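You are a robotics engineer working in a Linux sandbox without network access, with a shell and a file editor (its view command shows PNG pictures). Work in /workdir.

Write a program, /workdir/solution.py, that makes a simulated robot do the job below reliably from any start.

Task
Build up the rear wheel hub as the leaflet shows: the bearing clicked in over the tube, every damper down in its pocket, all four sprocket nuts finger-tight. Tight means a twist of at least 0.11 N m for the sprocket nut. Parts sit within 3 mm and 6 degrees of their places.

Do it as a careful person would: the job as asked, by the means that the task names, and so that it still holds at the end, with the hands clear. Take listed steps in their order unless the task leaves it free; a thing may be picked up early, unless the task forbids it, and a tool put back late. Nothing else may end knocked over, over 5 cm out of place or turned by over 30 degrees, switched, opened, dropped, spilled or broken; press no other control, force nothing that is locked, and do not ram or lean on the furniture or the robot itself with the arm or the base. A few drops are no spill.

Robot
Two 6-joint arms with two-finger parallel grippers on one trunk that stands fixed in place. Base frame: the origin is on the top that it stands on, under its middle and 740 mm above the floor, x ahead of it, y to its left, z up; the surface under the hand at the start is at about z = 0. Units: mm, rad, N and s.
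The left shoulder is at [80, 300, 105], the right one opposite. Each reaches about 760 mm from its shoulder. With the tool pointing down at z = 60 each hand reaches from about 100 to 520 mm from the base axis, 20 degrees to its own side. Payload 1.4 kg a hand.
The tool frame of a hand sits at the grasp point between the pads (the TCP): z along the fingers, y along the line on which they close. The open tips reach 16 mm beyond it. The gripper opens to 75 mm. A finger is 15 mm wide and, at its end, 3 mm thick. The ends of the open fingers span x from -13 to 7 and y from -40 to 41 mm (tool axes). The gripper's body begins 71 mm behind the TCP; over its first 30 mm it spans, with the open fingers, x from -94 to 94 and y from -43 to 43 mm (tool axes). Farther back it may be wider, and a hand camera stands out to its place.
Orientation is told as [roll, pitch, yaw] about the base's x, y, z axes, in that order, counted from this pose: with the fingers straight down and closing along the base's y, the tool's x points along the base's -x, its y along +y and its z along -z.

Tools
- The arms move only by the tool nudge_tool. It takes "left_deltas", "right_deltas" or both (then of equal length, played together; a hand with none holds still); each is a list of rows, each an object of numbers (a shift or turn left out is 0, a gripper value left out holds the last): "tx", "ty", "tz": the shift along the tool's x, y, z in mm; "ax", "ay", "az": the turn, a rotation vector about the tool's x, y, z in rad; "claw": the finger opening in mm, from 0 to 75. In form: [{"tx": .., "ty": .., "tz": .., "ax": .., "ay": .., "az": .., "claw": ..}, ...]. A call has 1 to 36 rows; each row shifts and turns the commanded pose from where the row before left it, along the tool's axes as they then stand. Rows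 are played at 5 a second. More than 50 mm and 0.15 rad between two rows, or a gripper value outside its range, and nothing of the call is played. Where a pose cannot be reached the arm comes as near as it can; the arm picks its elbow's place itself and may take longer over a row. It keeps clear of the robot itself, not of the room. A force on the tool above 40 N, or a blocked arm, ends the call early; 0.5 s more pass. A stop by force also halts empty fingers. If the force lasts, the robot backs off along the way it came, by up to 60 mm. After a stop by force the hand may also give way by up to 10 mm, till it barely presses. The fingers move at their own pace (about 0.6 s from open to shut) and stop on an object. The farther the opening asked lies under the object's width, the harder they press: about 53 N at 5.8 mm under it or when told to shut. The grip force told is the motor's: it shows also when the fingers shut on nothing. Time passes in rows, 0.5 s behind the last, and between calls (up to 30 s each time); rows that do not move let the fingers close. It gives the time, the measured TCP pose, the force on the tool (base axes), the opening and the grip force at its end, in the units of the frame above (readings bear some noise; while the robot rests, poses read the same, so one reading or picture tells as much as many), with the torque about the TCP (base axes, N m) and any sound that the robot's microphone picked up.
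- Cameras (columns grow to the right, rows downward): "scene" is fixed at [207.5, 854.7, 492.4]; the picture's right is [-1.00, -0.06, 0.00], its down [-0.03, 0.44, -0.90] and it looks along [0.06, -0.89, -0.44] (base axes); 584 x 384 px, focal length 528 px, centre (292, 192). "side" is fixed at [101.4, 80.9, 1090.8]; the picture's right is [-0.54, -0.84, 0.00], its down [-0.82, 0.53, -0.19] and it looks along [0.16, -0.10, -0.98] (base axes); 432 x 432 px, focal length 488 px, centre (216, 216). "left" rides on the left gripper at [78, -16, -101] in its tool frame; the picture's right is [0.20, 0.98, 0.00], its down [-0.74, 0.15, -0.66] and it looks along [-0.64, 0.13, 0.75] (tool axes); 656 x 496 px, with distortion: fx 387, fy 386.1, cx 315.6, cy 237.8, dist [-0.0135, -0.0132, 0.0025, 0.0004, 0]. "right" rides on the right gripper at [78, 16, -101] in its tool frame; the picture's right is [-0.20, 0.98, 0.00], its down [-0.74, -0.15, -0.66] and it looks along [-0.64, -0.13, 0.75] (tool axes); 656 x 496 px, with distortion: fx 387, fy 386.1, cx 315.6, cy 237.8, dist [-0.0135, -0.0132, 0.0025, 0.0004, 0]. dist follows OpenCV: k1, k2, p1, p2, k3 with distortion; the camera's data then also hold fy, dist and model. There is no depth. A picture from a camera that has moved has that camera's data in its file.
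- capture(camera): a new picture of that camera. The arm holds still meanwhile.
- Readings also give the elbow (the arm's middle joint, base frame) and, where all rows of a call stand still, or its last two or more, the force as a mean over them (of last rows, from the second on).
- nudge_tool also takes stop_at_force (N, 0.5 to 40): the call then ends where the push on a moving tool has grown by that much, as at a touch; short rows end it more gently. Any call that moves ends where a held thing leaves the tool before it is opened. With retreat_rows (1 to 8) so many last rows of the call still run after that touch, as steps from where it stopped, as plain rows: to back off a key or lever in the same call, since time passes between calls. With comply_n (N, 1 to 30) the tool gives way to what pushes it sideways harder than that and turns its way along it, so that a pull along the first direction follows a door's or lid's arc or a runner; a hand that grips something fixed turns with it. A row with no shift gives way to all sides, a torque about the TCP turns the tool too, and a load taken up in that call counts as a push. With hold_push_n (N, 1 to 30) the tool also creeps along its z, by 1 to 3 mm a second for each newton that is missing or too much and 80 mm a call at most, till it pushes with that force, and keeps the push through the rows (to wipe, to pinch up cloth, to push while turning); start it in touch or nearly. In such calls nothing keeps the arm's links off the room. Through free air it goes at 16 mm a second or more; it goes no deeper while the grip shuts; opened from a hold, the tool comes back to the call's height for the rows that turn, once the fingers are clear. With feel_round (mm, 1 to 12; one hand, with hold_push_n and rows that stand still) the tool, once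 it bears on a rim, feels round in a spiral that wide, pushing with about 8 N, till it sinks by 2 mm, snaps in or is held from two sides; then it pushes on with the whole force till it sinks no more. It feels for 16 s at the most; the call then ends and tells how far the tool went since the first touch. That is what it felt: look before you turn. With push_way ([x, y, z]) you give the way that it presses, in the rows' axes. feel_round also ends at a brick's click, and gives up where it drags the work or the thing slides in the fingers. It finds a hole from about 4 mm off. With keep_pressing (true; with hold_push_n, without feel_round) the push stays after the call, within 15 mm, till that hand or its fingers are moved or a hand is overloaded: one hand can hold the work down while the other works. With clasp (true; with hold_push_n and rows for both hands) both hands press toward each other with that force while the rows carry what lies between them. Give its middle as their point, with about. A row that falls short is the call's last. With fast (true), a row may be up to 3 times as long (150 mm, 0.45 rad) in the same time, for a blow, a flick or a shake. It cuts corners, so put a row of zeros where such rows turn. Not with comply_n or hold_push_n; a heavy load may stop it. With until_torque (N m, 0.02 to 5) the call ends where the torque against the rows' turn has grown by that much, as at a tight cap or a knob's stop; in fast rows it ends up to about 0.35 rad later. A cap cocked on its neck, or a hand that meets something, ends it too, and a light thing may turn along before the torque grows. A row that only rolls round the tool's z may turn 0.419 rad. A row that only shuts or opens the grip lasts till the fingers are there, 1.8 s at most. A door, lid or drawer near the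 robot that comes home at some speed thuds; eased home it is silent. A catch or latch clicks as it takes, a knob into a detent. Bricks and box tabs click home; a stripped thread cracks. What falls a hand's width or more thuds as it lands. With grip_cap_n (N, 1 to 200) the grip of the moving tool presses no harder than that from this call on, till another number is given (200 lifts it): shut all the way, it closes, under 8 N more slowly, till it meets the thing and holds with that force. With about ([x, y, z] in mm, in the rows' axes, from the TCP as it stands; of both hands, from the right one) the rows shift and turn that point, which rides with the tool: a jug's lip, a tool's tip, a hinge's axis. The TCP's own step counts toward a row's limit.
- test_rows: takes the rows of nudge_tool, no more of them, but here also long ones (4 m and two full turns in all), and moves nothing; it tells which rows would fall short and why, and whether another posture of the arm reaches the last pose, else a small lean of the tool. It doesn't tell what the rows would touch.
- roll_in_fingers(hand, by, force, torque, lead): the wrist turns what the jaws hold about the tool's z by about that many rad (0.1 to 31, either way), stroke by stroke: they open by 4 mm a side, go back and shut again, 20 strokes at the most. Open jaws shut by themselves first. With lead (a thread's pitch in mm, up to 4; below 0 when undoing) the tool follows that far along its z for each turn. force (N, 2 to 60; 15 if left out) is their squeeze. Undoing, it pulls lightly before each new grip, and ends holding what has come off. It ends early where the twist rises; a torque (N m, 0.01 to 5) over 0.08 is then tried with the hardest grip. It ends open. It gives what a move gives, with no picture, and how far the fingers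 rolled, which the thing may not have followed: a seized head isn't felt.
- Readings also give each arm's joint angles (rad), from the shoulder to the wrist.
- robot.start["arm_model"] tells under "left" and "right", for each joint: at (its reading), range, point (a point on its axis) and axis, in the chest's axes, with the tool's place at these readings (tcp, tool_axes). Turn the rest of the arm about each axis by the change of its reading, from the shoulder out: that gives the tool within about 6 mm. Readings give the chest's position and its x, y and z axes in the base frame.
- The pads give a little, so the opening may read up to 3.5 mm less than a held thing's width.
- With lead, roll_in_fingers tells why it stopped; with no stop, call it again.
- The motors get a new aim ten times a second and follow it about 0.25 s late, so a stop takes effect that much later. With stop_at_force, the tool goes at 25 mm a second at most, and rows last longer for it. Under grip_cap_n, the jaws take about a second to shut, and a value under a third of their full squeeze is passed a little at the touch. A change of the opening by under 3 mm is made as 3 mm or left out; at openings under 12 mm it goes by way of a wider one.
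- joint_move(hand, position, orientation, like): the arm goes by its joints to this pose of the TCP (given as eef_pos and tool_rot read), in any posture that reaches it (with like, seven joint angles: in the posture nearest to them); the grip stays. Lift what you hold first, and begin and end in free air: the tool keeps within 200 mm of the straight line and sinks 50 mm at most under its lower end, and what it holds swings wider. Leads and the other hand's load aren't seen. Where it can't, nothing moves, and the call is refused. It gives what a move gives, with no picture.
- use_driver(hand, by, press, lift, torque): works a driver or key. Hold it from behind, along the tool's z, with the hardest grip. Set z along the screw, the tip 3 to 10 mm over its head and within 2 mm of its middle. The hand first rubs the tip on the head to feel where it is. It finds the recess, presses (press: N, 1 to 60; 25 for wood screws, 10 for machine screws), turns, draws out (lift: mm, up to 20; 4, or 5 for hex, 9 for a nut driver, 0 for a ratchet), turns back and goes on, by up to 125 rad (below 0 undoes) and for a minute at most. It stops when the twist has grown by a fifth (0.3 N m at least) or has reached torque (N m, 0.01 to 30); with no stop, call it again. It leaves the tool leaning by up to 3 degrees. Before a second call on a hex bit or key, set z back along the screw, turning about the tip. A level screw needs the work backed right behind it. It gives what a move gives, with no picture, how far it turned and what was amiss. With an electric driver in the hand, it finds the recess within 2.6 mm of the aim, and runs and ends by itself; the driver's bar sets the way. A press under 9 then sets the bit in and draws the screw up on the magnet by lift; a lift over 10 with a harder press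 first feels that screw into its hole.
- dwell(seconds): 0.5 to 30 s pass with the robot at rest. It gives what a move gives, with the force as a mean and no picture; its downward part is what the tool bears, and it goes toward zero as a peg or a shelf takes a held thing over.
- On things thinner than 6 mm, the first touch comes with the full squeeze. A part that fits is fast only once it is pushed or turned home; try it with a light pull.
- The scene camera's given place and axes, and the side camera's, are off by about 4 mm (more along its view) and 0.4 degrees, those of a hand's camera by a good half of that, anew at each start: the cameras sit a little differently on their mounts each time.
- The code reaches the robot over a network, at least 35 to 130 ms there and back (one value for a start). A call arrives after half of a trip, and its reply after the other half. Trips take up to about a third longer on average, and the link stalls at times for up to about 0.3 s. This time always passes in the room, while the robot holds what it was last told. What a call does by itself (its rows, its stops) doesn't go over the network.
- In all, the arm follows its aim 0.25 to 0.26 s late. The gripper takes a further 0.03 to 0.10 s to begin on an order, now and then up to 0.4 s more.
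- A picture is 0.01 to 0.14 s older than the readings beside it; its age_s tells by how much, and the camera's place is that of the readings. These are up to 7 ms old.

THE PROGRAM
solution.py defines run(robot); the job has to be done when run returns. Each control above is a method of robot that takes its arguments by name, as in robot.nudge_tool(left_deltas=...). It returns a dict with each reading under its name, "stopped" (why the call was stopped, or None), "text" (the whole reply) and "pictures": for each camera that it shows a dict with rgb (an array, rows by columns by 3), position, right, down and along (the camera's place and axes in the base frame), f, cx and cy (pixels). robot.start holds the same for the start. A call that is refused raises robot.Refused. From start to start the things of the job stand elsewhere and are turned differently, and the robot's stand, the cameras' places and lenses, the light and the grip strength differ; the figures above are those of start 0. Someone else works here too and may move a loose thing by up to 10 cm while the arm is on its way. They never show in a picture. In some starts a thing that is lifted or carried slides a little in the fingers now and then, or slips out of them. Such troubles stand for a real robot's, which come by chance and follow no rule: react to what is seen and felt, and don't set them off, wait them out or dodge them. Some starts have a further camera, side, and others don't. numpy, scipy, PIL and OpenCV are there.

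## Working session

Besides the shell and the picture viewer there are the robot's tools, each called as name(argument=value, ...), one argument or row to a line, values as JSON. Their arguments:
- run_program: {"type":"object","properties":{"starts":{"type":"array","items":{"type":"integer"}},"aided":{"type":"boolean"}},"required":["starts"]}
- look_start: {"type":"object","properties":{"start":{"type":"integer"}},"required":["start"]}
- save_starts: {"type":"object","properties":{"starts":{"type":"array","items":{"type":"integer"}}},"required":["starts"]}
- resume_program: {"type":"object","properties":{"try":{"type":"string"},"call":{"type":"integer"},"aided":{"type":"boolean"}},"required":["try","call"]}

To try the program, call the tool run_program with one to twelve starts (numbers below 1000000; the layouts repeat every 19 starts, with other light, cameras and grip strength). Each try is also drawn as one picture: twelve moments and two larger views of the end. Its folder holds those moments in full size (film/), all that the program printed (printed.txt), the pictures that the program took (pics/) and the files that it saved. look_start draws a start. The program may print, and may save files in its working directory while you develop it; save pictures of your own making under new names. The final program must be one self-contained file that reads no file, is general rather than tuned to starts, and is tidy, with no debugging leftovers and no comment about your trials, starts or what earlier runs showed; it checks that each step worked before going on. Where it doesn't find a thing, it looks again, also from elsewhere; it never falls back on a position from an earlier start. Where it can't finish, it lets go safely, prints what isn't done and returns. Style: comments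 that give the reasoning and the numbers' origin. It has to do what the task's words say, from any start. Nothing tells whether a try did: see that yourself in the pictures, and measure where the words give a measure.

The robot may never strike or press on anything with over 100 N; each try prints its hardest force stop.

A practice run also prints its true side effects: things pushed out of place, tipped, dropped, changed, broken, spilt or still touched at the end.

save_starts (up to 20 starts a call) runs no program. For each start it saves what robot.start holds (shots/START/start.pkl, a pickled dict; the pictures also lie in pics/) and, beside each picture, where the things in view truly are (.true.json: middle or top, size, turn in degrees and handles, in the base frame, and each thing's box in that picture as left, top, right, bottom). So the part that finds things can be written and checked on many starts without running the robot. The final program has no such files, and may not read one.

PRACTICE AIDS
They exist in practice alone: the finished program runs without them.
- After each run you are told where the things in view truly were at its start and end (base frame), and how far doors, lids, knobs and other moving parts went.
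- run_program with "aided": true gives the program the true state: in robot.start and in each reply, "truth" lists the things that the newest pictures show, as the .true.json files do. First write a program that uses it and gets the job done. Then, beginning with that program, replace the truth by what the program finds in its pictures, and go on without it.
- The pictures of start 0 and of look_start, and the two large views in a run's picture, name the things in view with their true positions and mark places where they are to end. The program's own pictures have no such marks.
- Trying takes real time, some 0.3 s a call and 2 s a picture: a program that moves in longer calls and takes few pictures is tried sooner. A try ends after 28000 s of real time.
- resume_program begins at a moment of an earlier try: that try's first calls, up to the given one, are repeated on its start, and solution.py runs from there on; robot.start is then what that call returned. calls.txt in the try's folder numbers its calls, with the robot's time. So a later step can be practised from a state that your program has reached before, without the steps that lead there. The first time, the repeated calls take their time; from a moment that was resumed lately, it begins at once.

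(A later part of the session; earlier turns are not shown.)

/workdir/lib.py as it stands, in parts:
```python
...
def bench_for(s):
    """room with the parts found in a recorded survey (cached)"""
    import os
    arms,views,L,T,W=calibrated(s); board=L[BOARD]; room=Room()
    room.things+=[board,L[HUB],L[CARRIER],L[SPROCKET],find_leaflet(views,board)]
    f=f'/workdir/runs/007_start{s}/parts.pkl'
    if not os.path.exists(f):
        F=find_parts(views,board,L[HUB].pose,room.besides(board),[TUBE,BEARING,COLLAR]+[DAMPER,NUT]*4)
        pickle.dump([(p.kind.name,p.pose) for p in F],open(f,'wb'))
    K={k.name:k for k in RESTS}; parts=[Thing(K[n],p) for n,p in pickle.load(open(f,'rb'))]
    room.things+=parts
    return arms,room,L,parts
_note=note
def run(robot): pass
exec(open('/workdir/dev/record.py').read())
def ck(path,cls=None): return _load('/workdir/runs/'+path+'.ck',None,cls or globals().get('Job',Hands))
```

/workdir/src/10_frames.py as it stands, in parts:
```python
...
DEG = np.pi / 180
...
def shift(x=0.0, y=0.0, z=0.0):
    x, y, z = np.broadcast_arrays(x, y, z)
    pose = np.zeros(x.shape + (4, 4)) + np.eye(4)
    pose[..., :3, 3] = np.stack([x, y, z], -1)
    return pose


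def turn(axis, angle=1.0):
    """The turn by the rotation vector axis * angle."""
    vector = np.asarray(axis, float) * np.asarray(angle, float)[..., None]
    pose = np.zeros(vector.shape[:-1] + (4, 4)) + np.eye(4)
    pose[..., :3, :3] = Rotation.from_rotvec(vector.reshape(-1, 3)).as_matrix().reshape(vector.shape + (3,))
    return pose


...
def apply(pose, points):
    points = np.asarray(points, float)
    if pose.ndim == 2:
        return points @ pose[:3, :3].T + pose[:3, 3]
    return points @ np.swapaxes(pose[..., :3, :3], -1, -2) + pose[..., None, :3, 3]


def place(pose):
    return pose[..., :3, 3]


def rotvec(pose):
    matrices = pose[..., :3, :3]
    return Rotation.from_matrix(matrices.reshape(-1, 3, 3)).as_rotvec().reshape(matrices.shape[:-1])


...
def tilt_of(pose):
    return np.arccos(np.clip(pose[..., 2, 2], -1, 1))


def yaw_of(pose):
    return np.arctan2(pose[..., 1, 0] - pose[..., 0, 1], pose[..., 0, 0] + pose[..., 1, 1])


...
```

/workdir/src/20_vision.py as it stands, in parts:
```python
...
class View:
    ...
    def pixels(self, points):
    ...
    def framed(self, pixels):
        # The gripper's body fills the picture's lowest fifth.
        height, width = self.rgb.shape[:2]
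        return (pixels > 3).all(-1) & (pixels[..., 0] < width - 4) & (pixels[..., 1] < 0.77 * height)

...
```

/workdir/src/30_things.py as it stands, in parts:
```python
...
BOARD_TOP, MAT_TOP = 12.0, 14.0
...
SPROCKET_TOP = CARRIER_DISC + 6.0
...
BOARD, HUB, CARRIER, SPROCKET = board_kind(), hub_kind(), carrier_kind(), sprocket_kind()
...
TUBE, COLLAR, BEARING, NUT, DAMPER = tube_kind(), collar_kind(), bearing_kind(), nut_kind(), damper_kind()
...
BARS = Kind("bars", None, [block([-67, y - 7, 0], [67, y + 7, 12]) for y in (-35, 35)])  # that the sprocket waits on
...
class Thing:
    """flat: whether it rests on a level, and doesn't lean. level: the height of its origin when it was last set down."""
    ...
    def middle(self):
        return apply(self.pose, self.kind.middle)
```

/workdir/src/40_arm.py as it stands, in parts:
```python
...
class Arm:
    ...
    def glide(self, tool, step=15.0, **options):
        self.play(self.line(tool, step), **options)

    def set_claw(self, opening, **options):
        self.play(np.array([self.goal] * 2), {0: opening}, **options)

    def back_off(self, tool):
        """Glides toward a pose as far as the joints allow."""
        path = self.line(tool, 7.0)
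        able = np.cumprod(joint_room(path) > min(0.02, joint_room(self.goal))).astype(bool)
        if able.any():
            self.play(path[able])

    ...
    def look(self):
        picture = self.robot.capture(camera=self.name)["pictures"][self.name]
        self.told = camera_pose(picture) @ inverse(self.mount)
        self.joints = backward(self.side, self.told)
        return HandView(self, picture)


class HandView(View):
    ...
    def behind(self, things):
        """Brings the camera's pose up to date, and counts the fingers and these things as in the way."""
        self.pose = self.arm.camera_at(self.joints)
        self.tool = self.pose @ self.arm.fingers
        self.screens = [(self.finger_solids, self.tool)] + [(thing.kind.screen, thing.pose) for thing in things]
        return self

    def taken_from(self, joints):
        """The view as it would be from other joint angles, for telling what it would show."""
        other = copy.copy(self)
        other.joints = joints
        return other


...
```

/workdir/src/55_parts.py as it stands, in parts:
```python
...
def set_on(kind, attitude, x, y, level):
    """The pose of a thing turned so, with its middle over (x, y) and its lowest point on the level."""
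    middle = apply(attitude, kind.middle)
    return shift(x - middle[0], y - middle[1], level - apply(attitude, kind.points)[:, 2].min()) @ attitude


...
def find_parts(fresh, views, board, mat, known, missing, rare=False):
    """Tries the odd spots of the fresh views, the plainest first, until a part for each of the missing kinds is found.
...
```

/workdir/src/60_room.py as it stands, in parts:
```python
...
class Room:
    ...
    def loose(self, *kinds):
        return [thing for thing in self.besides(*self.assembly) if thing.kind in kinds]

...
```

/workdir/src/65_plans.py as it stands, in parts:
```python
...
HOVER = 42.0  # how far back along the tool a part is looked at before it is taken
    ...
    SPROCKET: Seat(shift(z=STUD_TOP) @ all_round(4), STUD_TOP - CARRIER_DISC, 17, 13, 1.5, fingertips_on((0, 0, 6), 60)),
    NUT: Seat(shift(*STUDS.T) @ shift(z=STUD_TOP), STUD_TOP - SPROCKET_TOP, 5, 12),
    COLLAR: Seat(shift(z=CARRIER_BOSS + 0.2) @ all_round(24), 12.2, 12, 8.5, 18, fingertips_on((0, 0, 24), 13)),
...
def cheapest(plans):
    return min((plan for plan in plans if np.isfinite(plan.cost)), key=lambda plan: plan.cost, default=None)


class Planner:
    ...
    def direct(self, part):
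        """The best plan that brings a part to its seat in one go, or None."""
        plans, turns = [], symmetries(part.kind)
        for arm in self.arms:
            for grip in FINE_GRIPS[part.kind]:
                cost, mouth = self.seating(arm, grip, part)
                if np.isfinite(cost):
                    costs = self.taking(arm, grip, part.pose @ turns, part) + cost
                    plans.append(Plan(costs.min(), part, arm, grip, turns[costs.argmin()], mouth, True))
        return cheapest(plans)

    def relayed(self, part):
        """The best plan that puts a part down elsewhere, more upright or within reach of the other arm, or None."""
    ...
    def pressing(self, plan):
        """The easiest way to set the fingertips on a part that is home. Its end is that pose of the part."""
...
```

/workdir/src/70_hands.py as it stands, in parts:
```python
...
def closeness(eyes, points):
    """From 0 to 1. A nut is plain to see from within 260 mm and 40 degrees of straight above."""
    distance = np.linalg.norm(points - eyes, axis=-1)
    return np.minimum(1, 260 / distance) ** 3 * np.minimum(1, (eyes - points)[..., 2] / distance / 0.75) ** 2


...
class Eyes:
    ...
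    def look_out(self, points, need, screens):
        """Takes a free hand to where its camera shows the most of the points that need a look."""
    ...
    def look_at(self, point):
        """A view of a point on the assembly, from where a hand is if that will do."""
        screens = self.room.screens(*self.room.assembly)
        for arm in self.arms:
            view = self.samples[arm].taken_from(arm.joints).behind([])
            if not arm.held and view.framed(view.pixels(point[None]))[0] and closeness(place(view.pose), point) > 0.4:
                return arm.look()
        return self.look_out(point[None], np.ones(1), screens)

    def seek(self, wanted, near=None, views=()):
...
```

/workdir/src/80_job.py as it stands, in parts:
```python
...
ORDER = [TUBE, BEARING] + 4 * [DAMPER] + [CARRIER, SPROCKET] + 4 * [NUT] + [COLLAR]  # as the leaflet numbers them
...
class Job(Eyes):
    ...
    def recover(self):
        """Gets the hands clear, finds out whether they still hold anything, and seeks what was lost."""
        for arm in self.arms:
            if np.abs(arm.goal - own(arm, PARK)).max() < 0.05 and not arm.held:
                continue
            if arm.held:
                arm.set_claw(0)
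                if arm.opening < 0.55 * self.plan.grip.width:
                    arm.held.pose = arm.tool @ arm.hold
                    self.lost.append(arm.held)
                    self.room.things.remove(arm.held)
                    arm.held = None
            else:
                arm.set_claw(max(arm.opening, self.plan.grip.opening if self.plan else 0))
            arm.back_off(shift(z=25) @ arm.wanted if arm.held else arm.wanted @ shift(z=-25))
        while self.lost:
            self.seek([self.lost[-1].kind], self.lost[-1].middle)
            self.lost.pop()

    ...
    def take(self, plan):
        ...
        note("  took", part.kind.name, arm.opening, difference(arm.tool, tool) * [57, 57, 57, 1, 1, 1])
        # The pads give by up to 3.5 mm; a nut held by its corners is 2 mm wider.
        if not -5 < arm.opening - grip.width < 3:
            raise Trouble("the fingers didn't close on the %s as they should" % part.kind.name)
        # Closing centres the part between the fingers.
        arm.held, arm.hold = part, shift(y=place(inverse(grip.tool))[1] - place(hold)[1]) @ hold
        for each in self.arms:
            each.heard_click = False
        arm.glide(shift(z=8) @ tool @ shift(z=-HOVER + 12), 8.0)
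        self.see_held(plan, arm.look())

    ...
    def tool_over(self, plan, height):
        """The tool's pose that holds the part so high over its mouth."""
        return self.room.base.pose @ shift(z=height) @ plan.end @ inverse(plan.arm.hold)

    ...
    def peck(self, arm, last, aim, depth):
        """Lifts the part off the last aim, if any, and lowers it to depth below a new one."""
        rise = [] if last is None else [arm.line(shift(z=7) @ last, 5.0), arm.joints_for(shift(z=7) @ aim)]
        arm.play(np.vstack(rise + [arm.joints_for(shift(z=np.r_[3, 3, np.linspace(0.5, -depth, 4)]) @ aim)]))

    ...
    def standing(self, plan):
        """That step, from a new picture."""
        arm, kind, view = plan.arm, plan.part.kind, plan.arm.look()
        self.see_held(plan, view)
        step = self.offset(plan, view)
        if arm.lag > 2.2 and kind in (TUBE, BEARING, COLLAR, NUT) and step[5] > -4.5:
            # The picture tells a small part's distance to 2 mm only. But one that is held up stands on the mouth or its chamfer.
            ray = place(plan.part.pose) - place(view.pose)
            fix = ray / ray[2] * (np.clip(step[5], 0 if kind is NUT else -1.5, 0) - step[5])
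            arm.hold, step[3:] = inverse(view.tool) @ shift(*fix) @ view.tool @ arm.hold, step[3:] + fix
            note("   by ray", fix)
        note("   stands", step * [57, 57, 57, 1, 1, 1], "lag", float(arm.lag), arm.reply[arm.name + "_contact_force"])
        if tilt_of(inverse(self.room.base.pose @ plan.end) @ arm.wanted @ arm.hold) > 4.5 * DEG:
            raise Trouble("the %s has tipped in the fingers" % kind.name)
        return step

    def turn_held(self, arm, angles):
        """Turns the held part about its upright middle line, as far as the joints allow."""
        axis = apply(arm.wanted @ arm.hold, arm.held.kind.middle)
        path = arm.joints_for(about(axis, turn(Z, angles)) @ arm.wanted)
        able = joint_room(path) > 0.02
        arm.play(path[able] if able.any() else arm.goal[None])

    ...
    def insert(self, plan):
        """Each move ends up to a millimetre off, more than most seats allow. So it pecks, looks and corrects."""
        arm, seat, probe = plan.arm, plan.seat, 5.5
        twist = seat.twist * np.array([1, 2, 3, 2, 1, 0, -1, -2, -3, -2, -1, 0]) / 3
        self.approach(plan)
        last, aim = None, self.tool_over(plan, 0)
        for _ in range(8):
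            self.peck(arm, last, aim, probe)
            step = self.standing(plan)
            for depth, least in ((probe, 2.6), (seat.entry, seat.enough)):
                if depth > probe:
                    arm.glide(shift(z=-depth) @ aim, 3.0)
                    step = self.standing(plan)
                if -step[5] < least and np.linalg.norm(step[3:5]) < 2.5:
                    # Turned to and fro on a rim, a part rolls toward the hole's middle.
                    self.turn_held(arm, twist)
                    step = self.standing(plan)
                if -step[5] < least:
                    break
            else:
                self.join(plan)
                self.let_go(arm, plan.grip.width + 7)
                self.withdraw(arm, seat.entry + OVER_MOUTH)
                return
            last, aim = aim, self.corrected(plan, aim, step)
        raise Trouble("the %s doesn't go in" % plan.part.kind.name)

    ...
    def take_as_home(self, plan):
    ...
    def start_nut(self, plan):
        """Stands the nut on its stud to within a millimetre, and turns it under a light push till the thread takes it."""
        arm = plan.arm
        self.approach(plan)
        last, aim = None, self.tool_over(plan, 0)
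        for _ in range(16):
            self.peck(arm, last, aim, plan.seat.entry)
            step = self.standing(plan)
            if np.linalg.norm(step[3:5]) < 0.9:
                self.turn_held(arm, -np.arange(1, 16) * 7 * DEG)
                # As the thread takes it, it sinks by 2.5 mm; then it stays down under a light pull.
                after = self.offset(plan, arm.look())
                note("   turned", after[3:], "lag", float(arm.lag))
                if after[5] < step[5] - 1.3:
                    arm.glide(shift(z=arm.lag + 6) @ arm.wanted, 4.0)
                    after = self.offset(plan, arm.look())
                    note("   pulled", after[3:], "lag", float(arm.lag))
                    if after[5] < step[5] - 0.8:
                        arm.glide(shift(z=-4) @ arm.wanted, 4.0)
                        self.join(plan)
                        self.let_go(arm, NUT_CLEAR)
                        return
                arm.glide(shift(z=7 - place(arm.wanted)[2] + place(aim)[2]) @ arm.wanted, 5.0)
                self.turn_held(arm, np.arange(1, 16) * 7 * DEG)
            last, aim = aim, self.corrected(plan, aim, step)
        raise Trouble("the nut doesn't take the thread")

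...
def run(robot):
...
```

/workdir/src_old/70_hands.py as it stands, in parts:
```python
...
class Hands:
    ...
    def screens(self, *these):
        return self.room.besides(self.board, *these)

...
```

```bash
cd /workdir; python3 - <<'E'
def sub(f,a,b,cnt=1):
    s=open(f).read(); assert s.count(a)>=1,(f,a); open(f,'w').write(s.replace(a,b,cnt))
f='src/70_hands.py'
sub(f,'''        screens = self.room.screens(*self.room.assembly)
        for arm in self.arms:
            view = self.samples[arm].taken_from(arm.joints).behind([])
            if not arm.held and view.framed(view.pixels(point[None]))[0] and closeness(place(view.pose), point) > 0.4:
                return arm.look()
        return self.look_out(point[None], np.ones(1), screens)
''','''        for arm in self.arms:
            view = self.samples[arm].taken_from(arm.joints).behind([])
            if arm.opening > 70 and view.framed(view.pixels(point[None]))[0] and np.linalg.norm(place(view.pose) - point) < 250:
                return arm.look()
        return self.look_out(point[None], np.ones(1), self.room.screens(*self.room.assembly))
''')
f='src/80_job.py'
sub(f,'''            else:
                arm.set_claw(max(arm.opening, self.plan.grip.opening if self.plan else 0))
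''','''            elif arm.reply[arm.name + "_gripper_force"] > 5:
                arm.set_claw(arm.opening + 10)
''')
sub(f,"arm.glide(shift(z=8) @ tool @ shift(z=-HOVER + 12), 8.0)","arm.back_off(shift(z=10) @ tool @ shift(z=12 - HOVER))")
sub(f,'''        if arm.lag > 2.2 and kind in (TUBE, BEARING, COLLAR, NUT) and step[5] > -4.5:''','''        if arm.lag > 1.5 and kind in (TUBE, BEARING, COLLAR, NUT) and step[5] > (-4.5 if kind is NUT else -2.6):''')
sub(f,'''        last, aim = None, self.tool_over(plan, 0)
        for _ in range(16):
            self.peck(arm, last, aim, plan.seat.entry)
            step = self.standing(plan)
            if np.linalg.norm(step[3:5]) < 0.9:
''','''        last, aim, depth = None, self.tool_over(plan, 0), plan.seat.entry
        for _ in range(16):
            self.peck(arm, last, aim, depth)
            step = self.standing(plan)
            if arm.lag < 2.5:
                depth = min(depth + 1.5, plan.seat.entry + 3)
            elif np.linalg.norm(step[3:5]) < 0.9:
''')
sub(f,'''                self.turn_held(arm, np.arange(1, 16) * 7 * DEG)
''','')
sub('src/65_plans.py','STUD_TOP - SPROCKET_TOP, 5, 12)','STUD_TOP - SPROCKET_TOP, 6, 12)')
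s=open('lib.py').read()
s=s.replace("F=find_parts(views,board,","F=find_parts(views,views,board,").replace("globals().get('Job',Hands)","Job")
s=s.replace("    room.things+=parts\n","    room.things+=parts; room.board,room.base,room.assembly=board,L[HUB],[L[HUB]]\n    room.things.append(Thing(BARS,shift(*place(L[SPROCKET].pose)[:2],BOARD_TOP)))\n")
s=s.replace("def run(robot): pass\n","")
open('lib.py','w').write(s)
E
cat > t6.py <<'E'
from lib import *
import sys
def note(*a): pass
import lib; lib.note=note
def show(p):
    if not p: return '-'
    part=p.part; T=part.pose@p.symmetry@p.grip.tool
    return '%s lean %d cost %.1f pick-tilt %d'%(p.arm.name[0],round(p.grip.lean/DEG),p.cost,180-tilt_of(T)/DEG)+('' if p.seats else ' -> %s tilt %d'%(apply(p.end,part.kind.middle).round(),tilt_of(p.end)/DEG))
for s in sys.argv[1:]:
    arms,room,L,parts=bench_for(s); J=Job.__new__(Job); J.room=room; J.arms=arms; J.planner=P=Planner(room,arms)
    print('==',s,int(s)%19,place(room.base.pose).round())
    for kind in ORDER:
        if not room.loose(kind): print('  no',kind.name); continue
        t=time.time(); d=cheapest(filter(None,map(P.direct,room.loose(kind)))); out=show(d); part=(d.part if d else room.loose(kind)[0]); at=(part.middle.round(),int(tilt_of(part.pose)/DEG))
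        for k in range(3):
            if d and d.cost<=11: break
            r=cheapest(filter(None,[d]+[P.relayed(p) for p in room.loose(kind)])); out+=' | relay '+show(r)
            if not r or r.seats: d=r; break
            part=r.part; part.pose=set_on(kind,turn(Z,yaw_of(r.end)) if tilt_of(r.end)<.9 else turn(rotvec(r.end)),*apply(r.end,kind.middle)[:2],apply(r.end,kind.points)[:,2].min())
            d=P.direct(part); out+=' | then '+show(d)
        if d and kind is not NUT: w=P.pressing(d); out+='   press '+('%s %d %.1f'%(w.arm.name[0],round(w.grip.lean/DEG),w.cost) if w else 'NONE')
        print('  ',kind.name,*at,out,'%.0fs'%(time.time()-t))
        if d: room.assembly.append(d.part); J.take_as_home(d)
        else: room.things.remove(part)
E
(python3 t6.py 23 24 25 26 27 > /tmp/a.txt 2>&1 &  python3 t6.py 29 31 34 35 37 > /tmp/b.txt 2>&1; wait); cat /tmp/a.txt /tmp/b.txt | cut -c1-220
```

```text
== 23 4 [317. -88.  14.]
   tube [180. -44.   8.] 89 - | relay l lean 78 cost 26.0 pick-tilt 12 -> [150. -60.  10.] tilt 89 | then - | relay l lean 48 cost 7.2 pick-tilt 42 -> [250. 200.  34.] tilt 0 | then l lean -16 cost 2.6 pick-tilt 15   pre
   bearing [ 112. -123.    6.] 0 r lean 0 cost 2.6 pick-tilt 0   press r 0 1.4 0s
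   damper [ 448. -195.   21.] 0 r lean -8 cost 2.3 pick-tilt 8   press r 0 1.3 3s
   damper [ 485. -390.   22.] 0 r lean -8 cost 2.4 pick-tilt 8   press r -4 2.0 2s
   damper [454. -78.  22.] 0 r lean 8 cost 3.0 pick-tilt 8   press r 0 1.3 1s
   damper [ 452. -473.   16.] 23 r lean -16 cost 3.6 pick-tilt 21   press r -4 2.0 0s
   carrier [280.  71.  33.] 0 r lean -12 cost 2.1 pick-tilt 12   press r -4 1.9 0s
   sprocket [391. 185.  29.] 0 l lean -8 cost 4.0 pick-tilt 8   press r -4 3.2 0s
   nut [ 292. -384.   19.] 0 r lean 0 cost 2.7 pick-tilt 0 1s
   nut [ 201. -205.    6.] 0 r lean -12 cost 5.5 pick-tilt 12 0s
   nut [419.  17.  19.] 0 l lean -20 cost 8.5 pick-tilt 19 0s
  no nut
   collar [ 239. -346.   24.] 0 r lean -8 cost 2.1 pick-tilt 7   press r 4 2.3 0s
== 24 5 [311.   7.  14.]
   tube [173. -88.  20.] 0 r lean -8 cost 1.9 pick-tilt 7   press r 0 2.1 0s
   bearing [114. -38.   7.] 0 r lean 0 cost 2.9 pick-tilt 0   press r 0 1.5 0s
   damper [ 278. -250.   21.] 0 r lean 0 cost 2.2 pick-tilt 0   press r 0 1.6 2s
   damper [459. 125.  23.] 0 l lean -8 cost 2.5 pick-tilt 8   press l 0 1.5 2s
   damper [ 369. -378.   17.] 20 r lean -8 cost 3.1 pick-tilt 25   press l 0 2.4 1s
   damper [ 489. -192.   19.] 34 - | relay r lean -45 cost 5.9 pick-tilt 10 -> [ 350. -200.   22.] tilt 0 | then r lean -8 cost 2.4 pick-tilt 8   press r -8 3.6 3s
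   carrier [277. 168.  33.] 0 l lean -8 cost 1.9 pick-tilt 8   press l -8 3.1 0s
   sprocket [390. 279.  29.] 0 l lean -8 cost 2.8 pick-tilt 8   press l -4 2.8 0s
   nut [148.  14.   7.] 0 l lean 0 cost 2.6 pick-tilt 0 1s
   nut [456.  46.  19.] 0 l lean -8 cost 5.5 pick-tilt 8 1s
   nut [288. -96.  18.] 0 - | relay r lean 12 cost 5.6 pick-tilt 12 -> [ 150. -120.    6.] tilt 0 | then r lean -4 cost 3.2 pick-tilt 3 8s
   nut [ 479. -339.   19.] 179 - | relay r lean -150 cost 43.4 pick-tilt 30 -> [150.  60.   8.] tilt 100 | then - | relay l lean 60 cost 15.8 pick-tilt 40 -> [ 250. -120.   21.] tilt 20 | then r lean -12 cost 5.6 pick-ti
   collar [ 146. -262.   11.] 0 r lean 8 cost 3.3 pick-tilt 8   press r 4 2.9 1s
== 25 6 [321.  51.  14.]
   tube [ 176. -121.   22.] 0 l lean -8 cost 2.2 pick-tilt 8   press l 0 2.1 0s
   bearing [ 224. -170.   19.] 0 r lean -8 cost 3.1 pick-tilt 8   press r 0 1.9 0s
   damper [ 303. -110.   24.] 0 r lean -8 cost 2.3 pick-tilt 8   press r -4 2.4 3s
   damper [ 412. -214.   22.] 0 r lean -8 cost 2.3 pick-tilt 8   press r -4 2.1 2s
   damper [ 411. -302.   23.] 0 r lean -16 cost 3.1 pick-tilt 16   press l -8 4.5 1s
   damper [429. -98.  23.] 0 r lean -16 cost 3.3 pick-tilt 16   press l 0 2.6 0s
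   carrier [290. 212.  33.] 0 l lean -8 cost 2.0 pick-tilt 8   press l -8 3.3 0s
   sprocket [405. 321.  29.] 0 l lean -8 cost 2.9 pick-tilt 8   press l -4 3.1 0s
   nut [173.  15.   7.] 0 l lean -4 cost 3.5 pick-tilt 3 1s
   nut [ 504. -198.    7.] 0 r lean -4 cost 3.9 pick-tilt 4 0s
   nut [437. 161.  18.] 0 l lean -12 cost 6.0 pick-tilt 12 0s
   nut [505. -28.   7.] 100 - | relay - 0s
   collar [ 195. -262.   12.] 0 r lean 8 cost 3.0 pick-tilt 7   press l 4 4.1 0s
== 26 7 [309.   9.  14.]
   tube [ 176. -160.   10.] 89 - | relay r lean -54 cost 6.0 pick-tilt 36 -> [ 250. -100.   34.] tilt 0 | then r lean -8 cost 1.8 pick-tilt 8   press r 0 2.0 4s
   bearing [192. -19.  12.] 20 r lean 0 cost 3.2 pick-tilt 20   press r 0 1.3 0s
   damper [ 290. -205.   22.] 0 r lean 0 cost 2.0 pick-tilt 0   press r 0 1.4 2s
   damper [ 298. -336.   23.] 0 r lean 0 cost 2.1 pick-tilt 0   press r 0 1.3 1s
   damper [ 470. -293.   23.] 0 r lean -8 cost 2.4 pick-tilt 7   press l 0 2.6 0s
   damper [455.   3.  24.] 0 r lean -16 cost 3.1 pick-tilt 16   press r -4 2.7 0s
   carrier [276. 170.  33.] 0 l lean -8 cost 2.0 pick-tilt 8   press l -8 3.3 0s
   sprocket [390. 281.  29.] 0 l lean -8 cost 2.8 pick-tilt 8   press l -4 3.5 0s
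   nut [ 298. -137.   19.] 0 r lean 0 cost 2.4 pick-tilt 0 1s
   nut [ 341. -257.   18.] 0 r lean -4 cost 3.4 pick-tilt 4 0s
   nut [ 96. -37.   7.] 0 l lean -4 cost 3.9 pick-tilt 4 0s
   nut [415. -71.  19.] 0 r lean -16 cost 7.7 pick-tilt 16 0s
   collar [ 194. -260.   12.] 0 r lean -8 cost 2.6 pick-tilt 7   press r 4 1.9 0s
== 27 8 [267. -40.  14.]
   tube [ 141. -187.   22.] 0 r lean -8 cost 1.9 pick-tilt 8   press r 0 2.0 1s
   bearing [ 225. -173.   18.] 0 r lean 0 cost 2.6 pick-tilt 0   press r 0 1.4 0s
   damper [ 321. -225.   21.] 0 r lean 0 cost 2.1 pick-tilt 0   press r 0 1.3 3s
   damper [ 421. -372.   24.] 0 r lean 0 cost 2.1 pick-tilt 0   press r 0 1.3 2s
   damper [431. -87.  22.] 0 r lean -8 cost 2.3 pick-tilt 7   press r 0 1.8 1s
   damper [ 242. -417.   19.] 19 r lean -8 cost 2.4 pick-tilt 11   press r -4 1.9 0s
   carrier [229. 119.  33.] 0 l lean -8 cost 1.8 pick-tilt 8   press l 4 2.1 0s
   sprocket [340. 233.  29.] 0 l lean -8 cost 2.7 pick-tilt 8   press l 0 2.6 1s
   nut [ 293. -386.   20.] 0 r lean 0 cost 2.5 pick-tilt 0 1s
   nut [352. 120.  18.] 0 l lean 0 cost 2.6 pick-tilt 0 1s
   nut [134. -67.   7.] 0 r lean 0 cost 2.8 pick-tilt 0 0s
   nut [387.  17.  18.] 0 l lean -4 cost 3.8 pick-tilt 3 0s
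   collar [ 148. -330.   11.] 0 r lean 8 cost 3.6 pick-tilt 8   press r 4 2.1 1s
== 29 10 [309. 157.  14.]
   tube [177.  31.  21.] 0 l lean 0 cost 1.6 pick-tilt 0   press l 0 1.8 0s
   bearing [194. -45.  13.] 20 l lean 0 cost 2.7 pick-tilt 20   press l 0 1.1 0s
   damper [305. -57.  24.] 0 l lean 0 cost 2.1 pick-tilt 0   press l 0 1.1 2s
   damper [ 279. -226.   19.] 15 r lean -24 cost 4.7 pick-tilt 9   press l 0 2.2 2s
   damper [ 401. -235.   10.] 0 r lean -24 cost 5.1 pick-tilt 24   press l 0 2.0 1s
   damper [492. 105.  18.] 18 - | relay l lean -24 cost 4.6 pick-tilt 5 -> [290. -20.  22.] tilt 0 | then l lean 0 cost 2.1 pick-tilt 0   press l 0 1.2 2s
   carrier [273. 317.  33.] 0 l lean -4 cost 1.4 pick-tilt 4   press l 0 0.9 0s
   sprocket [385. 430.  29.] 0 l lean -4 cost 2.5 pick-tilt 4   press l 0 1.4 0s
   nut [134.  73.   6.] 0 l lean 0 cost 2.4 pick-tilt 0 1s
   nut [373.  24.  17.] 0 l lean 0 cost 2.8 pick-tilt 0 0s
   nut [ 201. -211.    7.] 100 - | relay l lean -108 cost 30.1 pick-tilt 7 -> [150.  60.   8.] tilt 90 | then - | relay r lean 48 cost 9.2 pick-tilt 42 -> [250.   0.  20.] tilt 9 | then l lean 0 cost 2.5 pick-tilt 0 6s
   nut [ 201. -211.    7.] 100 - | relay - 0s
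   collar [ 253. -142.   26.] 0 l lean -16 cost 2.7 pick-tilt 16   press l 0 1.2 0s
== 31 12 [314.  69.  14.]
   tube [ 155. -111.   22.] 0 l lean -8 cost 1.7 pick-tilt 8   press l 0 1.8 0s
   bearing [ 202. -133.   12.] 22 l lean 0 cost 2.8 pick-tilt 22   press l 0 1.2 0s
   damper [460.  58.  22.] 0 l lean -8 cost 2.3 pick-tilt 8   press l 0 1.1 2s
   damper [ 320. -159.   23.] 0 r lean -8 cost 3.1 pick-tilt 8   press l 0 2.4 2s
   damper [ 388. -277.   23.] 0 r lean -16 cost 4.2 pick-tilt 16   press l 0 2.1 1s
   damper [ 475. -228.   22.] 0 r lean -24 cost 5.9 pick-tilt 24   press l 0 2.5 0s
   carrier [275. 228.  33.] 0 l lean -4 cost 1.5 pick-tilt 4   press l 0 1.1 0s
   sprocket [386. 343.  29.] 0 l lean -4 cost 2.5 pick-tilt 4   press l 0 1.6 0s
   nut [459. 160.  19.] 0 l lean 0 cost 2.6 pick-tilt 0 1s
   nut [ 506. -317.    7.] 0 r lean -16 cost 6.9 pick-tilt 16 1s
   nut [475. -47.  19.] 0 r lean -20 cost 8.6 pick-tilt 19 0s
   nut [197.  36.   6.] 0 - | relay r lean 6 cost 4.6 pick-tilt 5 -> [150.   0.   6.] tilt 0 | then l lean 0 cost 2.4 pick-tilt 0 4s
   collar [ 249. -266.   24.] 0 r lean -16 cost 3.1 pick-tilt 16   press l 0 2.3 0s
== 34 15 [302. -38.  14.]
   tube [ 205. -104.   34.] 0 r lean -8 cost 1.7 pick-tilt 8   press r 0 1.9 0s
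   bearing [124. -46.   9.] 0 r lean 0 cost 2.4 pick-tilt 0   press r 0 1.2 0s
   damper [ 399. -234.   23.] 0 r lean 0 cost 1.9 pick-tilt 0   press r 0 1.2 2s
   damper [421.   1.  23.] 0 r lean 0 cost 2.6 pick-tilt 0   press r 0 1.1 1s
   damper [ 491. -352.   19.] 19 r lean -24 cost 6.2 pick-tilt 10   press r -4 1.8 0s
  no damper
   carrier [266. 122.  33.] 0 l lean -8 cost 2.0 pick-tilt 8   press r -4 2.5 0s
   sprocket [378. 235.  29.] 0 l lean -8 cost 2.7 pick-tilt 8   press r 0 2.9 0s
   nut [ 296. -219.   19.] 0 r lean 0 cost 2.3 pick-tilt 0 1s
   nut [ 279. -352.   18.] 0 r lean 0 cost 2.5 pick-tilt 0 1s
   nut [ 223. -192.   19.] 0 r lean -4 cost 2.9 pick-tilt 3 0s
   nut [ 457. -108.   20.] 0 r lean -8 cost 5.1 pick-tilt 7 0s
   collar [ 171. -345.   14.] 0 r lean 0 cost 2.3 pick-tilt 0   press r 0 1.5 1s
== 35 16 [265. -43.  14.]
   tube [ 126. -107.    9.] 89 - | relay r lean 54 cost 7.6 pick-tilt 36 -> [ 210. -160.   34.] tilt 0 | then r lean -8 cost 1.8 pick-tilt 8   press r 0 1.9 5s
   bearing [ 89. -67.   8.] 0 r lean 0 cost 2.9 pick-tilt 0   press r 0 1.3 1s
   damper [ 258. -249.   22.] 0 r lean 0 cost 2.0 pick-tilt 0   press r 0 1.2 3s
   damper [ 248. -429.   17.] 22 r lean -8 cost 2.5 pick-tilt 18   press r 0 1.5 2s
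   damper [392.  -9.  23.] 0 r lean -8 cost 2.5 pick-tilt 7   press r 0 1.7 1s
   damper [ 438. -436.   11.] 0 r lean 0 cost 2.9 pick-tilt 0   press r 0 1.2 0s
   carrier [230. 117.  33.] 0 l lean -8 cost 1.9 pick-tilt 8   press r 0 2.4 0s
   sprocket [342. 229.  29.] 0 l lean -8 cost 2.8 pick-tilt 8   press r 0 2.8 0s
   nut [119.   4.   8.] 0 r lean 0 cost 2.5 pick-tilt 0 1s
   nut [ 383. -121.   20.] 0 r lean 0 cost 2.6 pick-tilt 0 0s
   nut [ 454. -288.    7.] 0 r lean 0 cost 3.0 pick-tilt 0 0s
   nut [384.  80.  19.] 0 l lean -4 cost 4.5 pick-tilt 4 0s
   collar [ 226. -321.   24.] 0 r lean -8 cost 2.0 pick-tilt 8   press r 0 1.6 0s
== 37 18 [327.  55.  14.]
   tube [190.  85.  22.] 0 l lean -8 cost 1.9 pick-tilt 7   press l 0 2.1 0s
   bearing [154. -30.   8.] 0 l lean -8 cost 2.9 pick-tilt 7   press l 0 1.6 0s
   damper [ 384. -159.   23.] 0 r lean 0 cost 2.6 pick-tilt 0   press r -8 3.5 1s
   damper [ 485. -209.   22.] 0 r lean -16 cost 3.2 pick-tilt 16   press l -4 4.1 1s
   damper [ 278. -323.   19.] 28 r lean -8 cost 3.7 pick-tilt 33   press l 0 2.6 1s
  no damper
   carrier [293. 216.  33.] 0 l lean -8 cost 2.0 pick-tilt 8   press l -8 3.3 0s
   sprocket [406. 327.  29.] 0 l lean -8 cost 2.9 pick-tilt 8   press l -4 3.0 0s
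   nut [ 241. -150.   19.] 0 l lean -12 cost 5.2 pick-tilt 12 1s
   nut [ 450. -338.    7.] 0 r lean -12 cost 6.3 pick-tilt 12 1s
   nut [392. -88.  18.] 0 l lean -20 cost 7.8 pick-tilt 19 0s
   nut [ 471. -100.   19.] 0 r lean -20 cost 8.4 pick-tilt 19 0s
   collar [ 196. -235.   11.] 90 - | relay r lean -60 cost 9.3 pick-tilt 30 -> [150.  60.  14.] tilt 9 | then l lean -8 cost 2.3 pick-tilt 8   press l 4 2.5 5s
```

```bash
cd /workdir; ls; wc -l src/*.py
```

```text
ba1.py
ba2.py
ba3.py
base0.py
base1.py
build.py
dev
ef.py
em.py
em2.py
exp_cal.py
fg.py
fg2.py
fg3.py
last.sh
lib.py
mont.py
ov.py
pics
runs
sh1.py
sh2.py
shots
solution.py
src
src_old
start0
sv.py
t1.py
t10.py
t11.py
t12.py
t13.py
t14.py
t15.py
t2.py
t3.py
t4.py
t5.py
t6.py
t7.py
t8.py
t9.py
tr.py
v
   143 src/10_frames.py
   292 src/20_vision.py
   190 src/30_things.py
   251 src/40_arm.py
   169 src/50_landmarks.py
   205 src/55_parts.py
    82 src/60_room.py
   236 src/65_plans.py
   271 src/70_hands.py
   432 src/80_job.py
  2271 total
```

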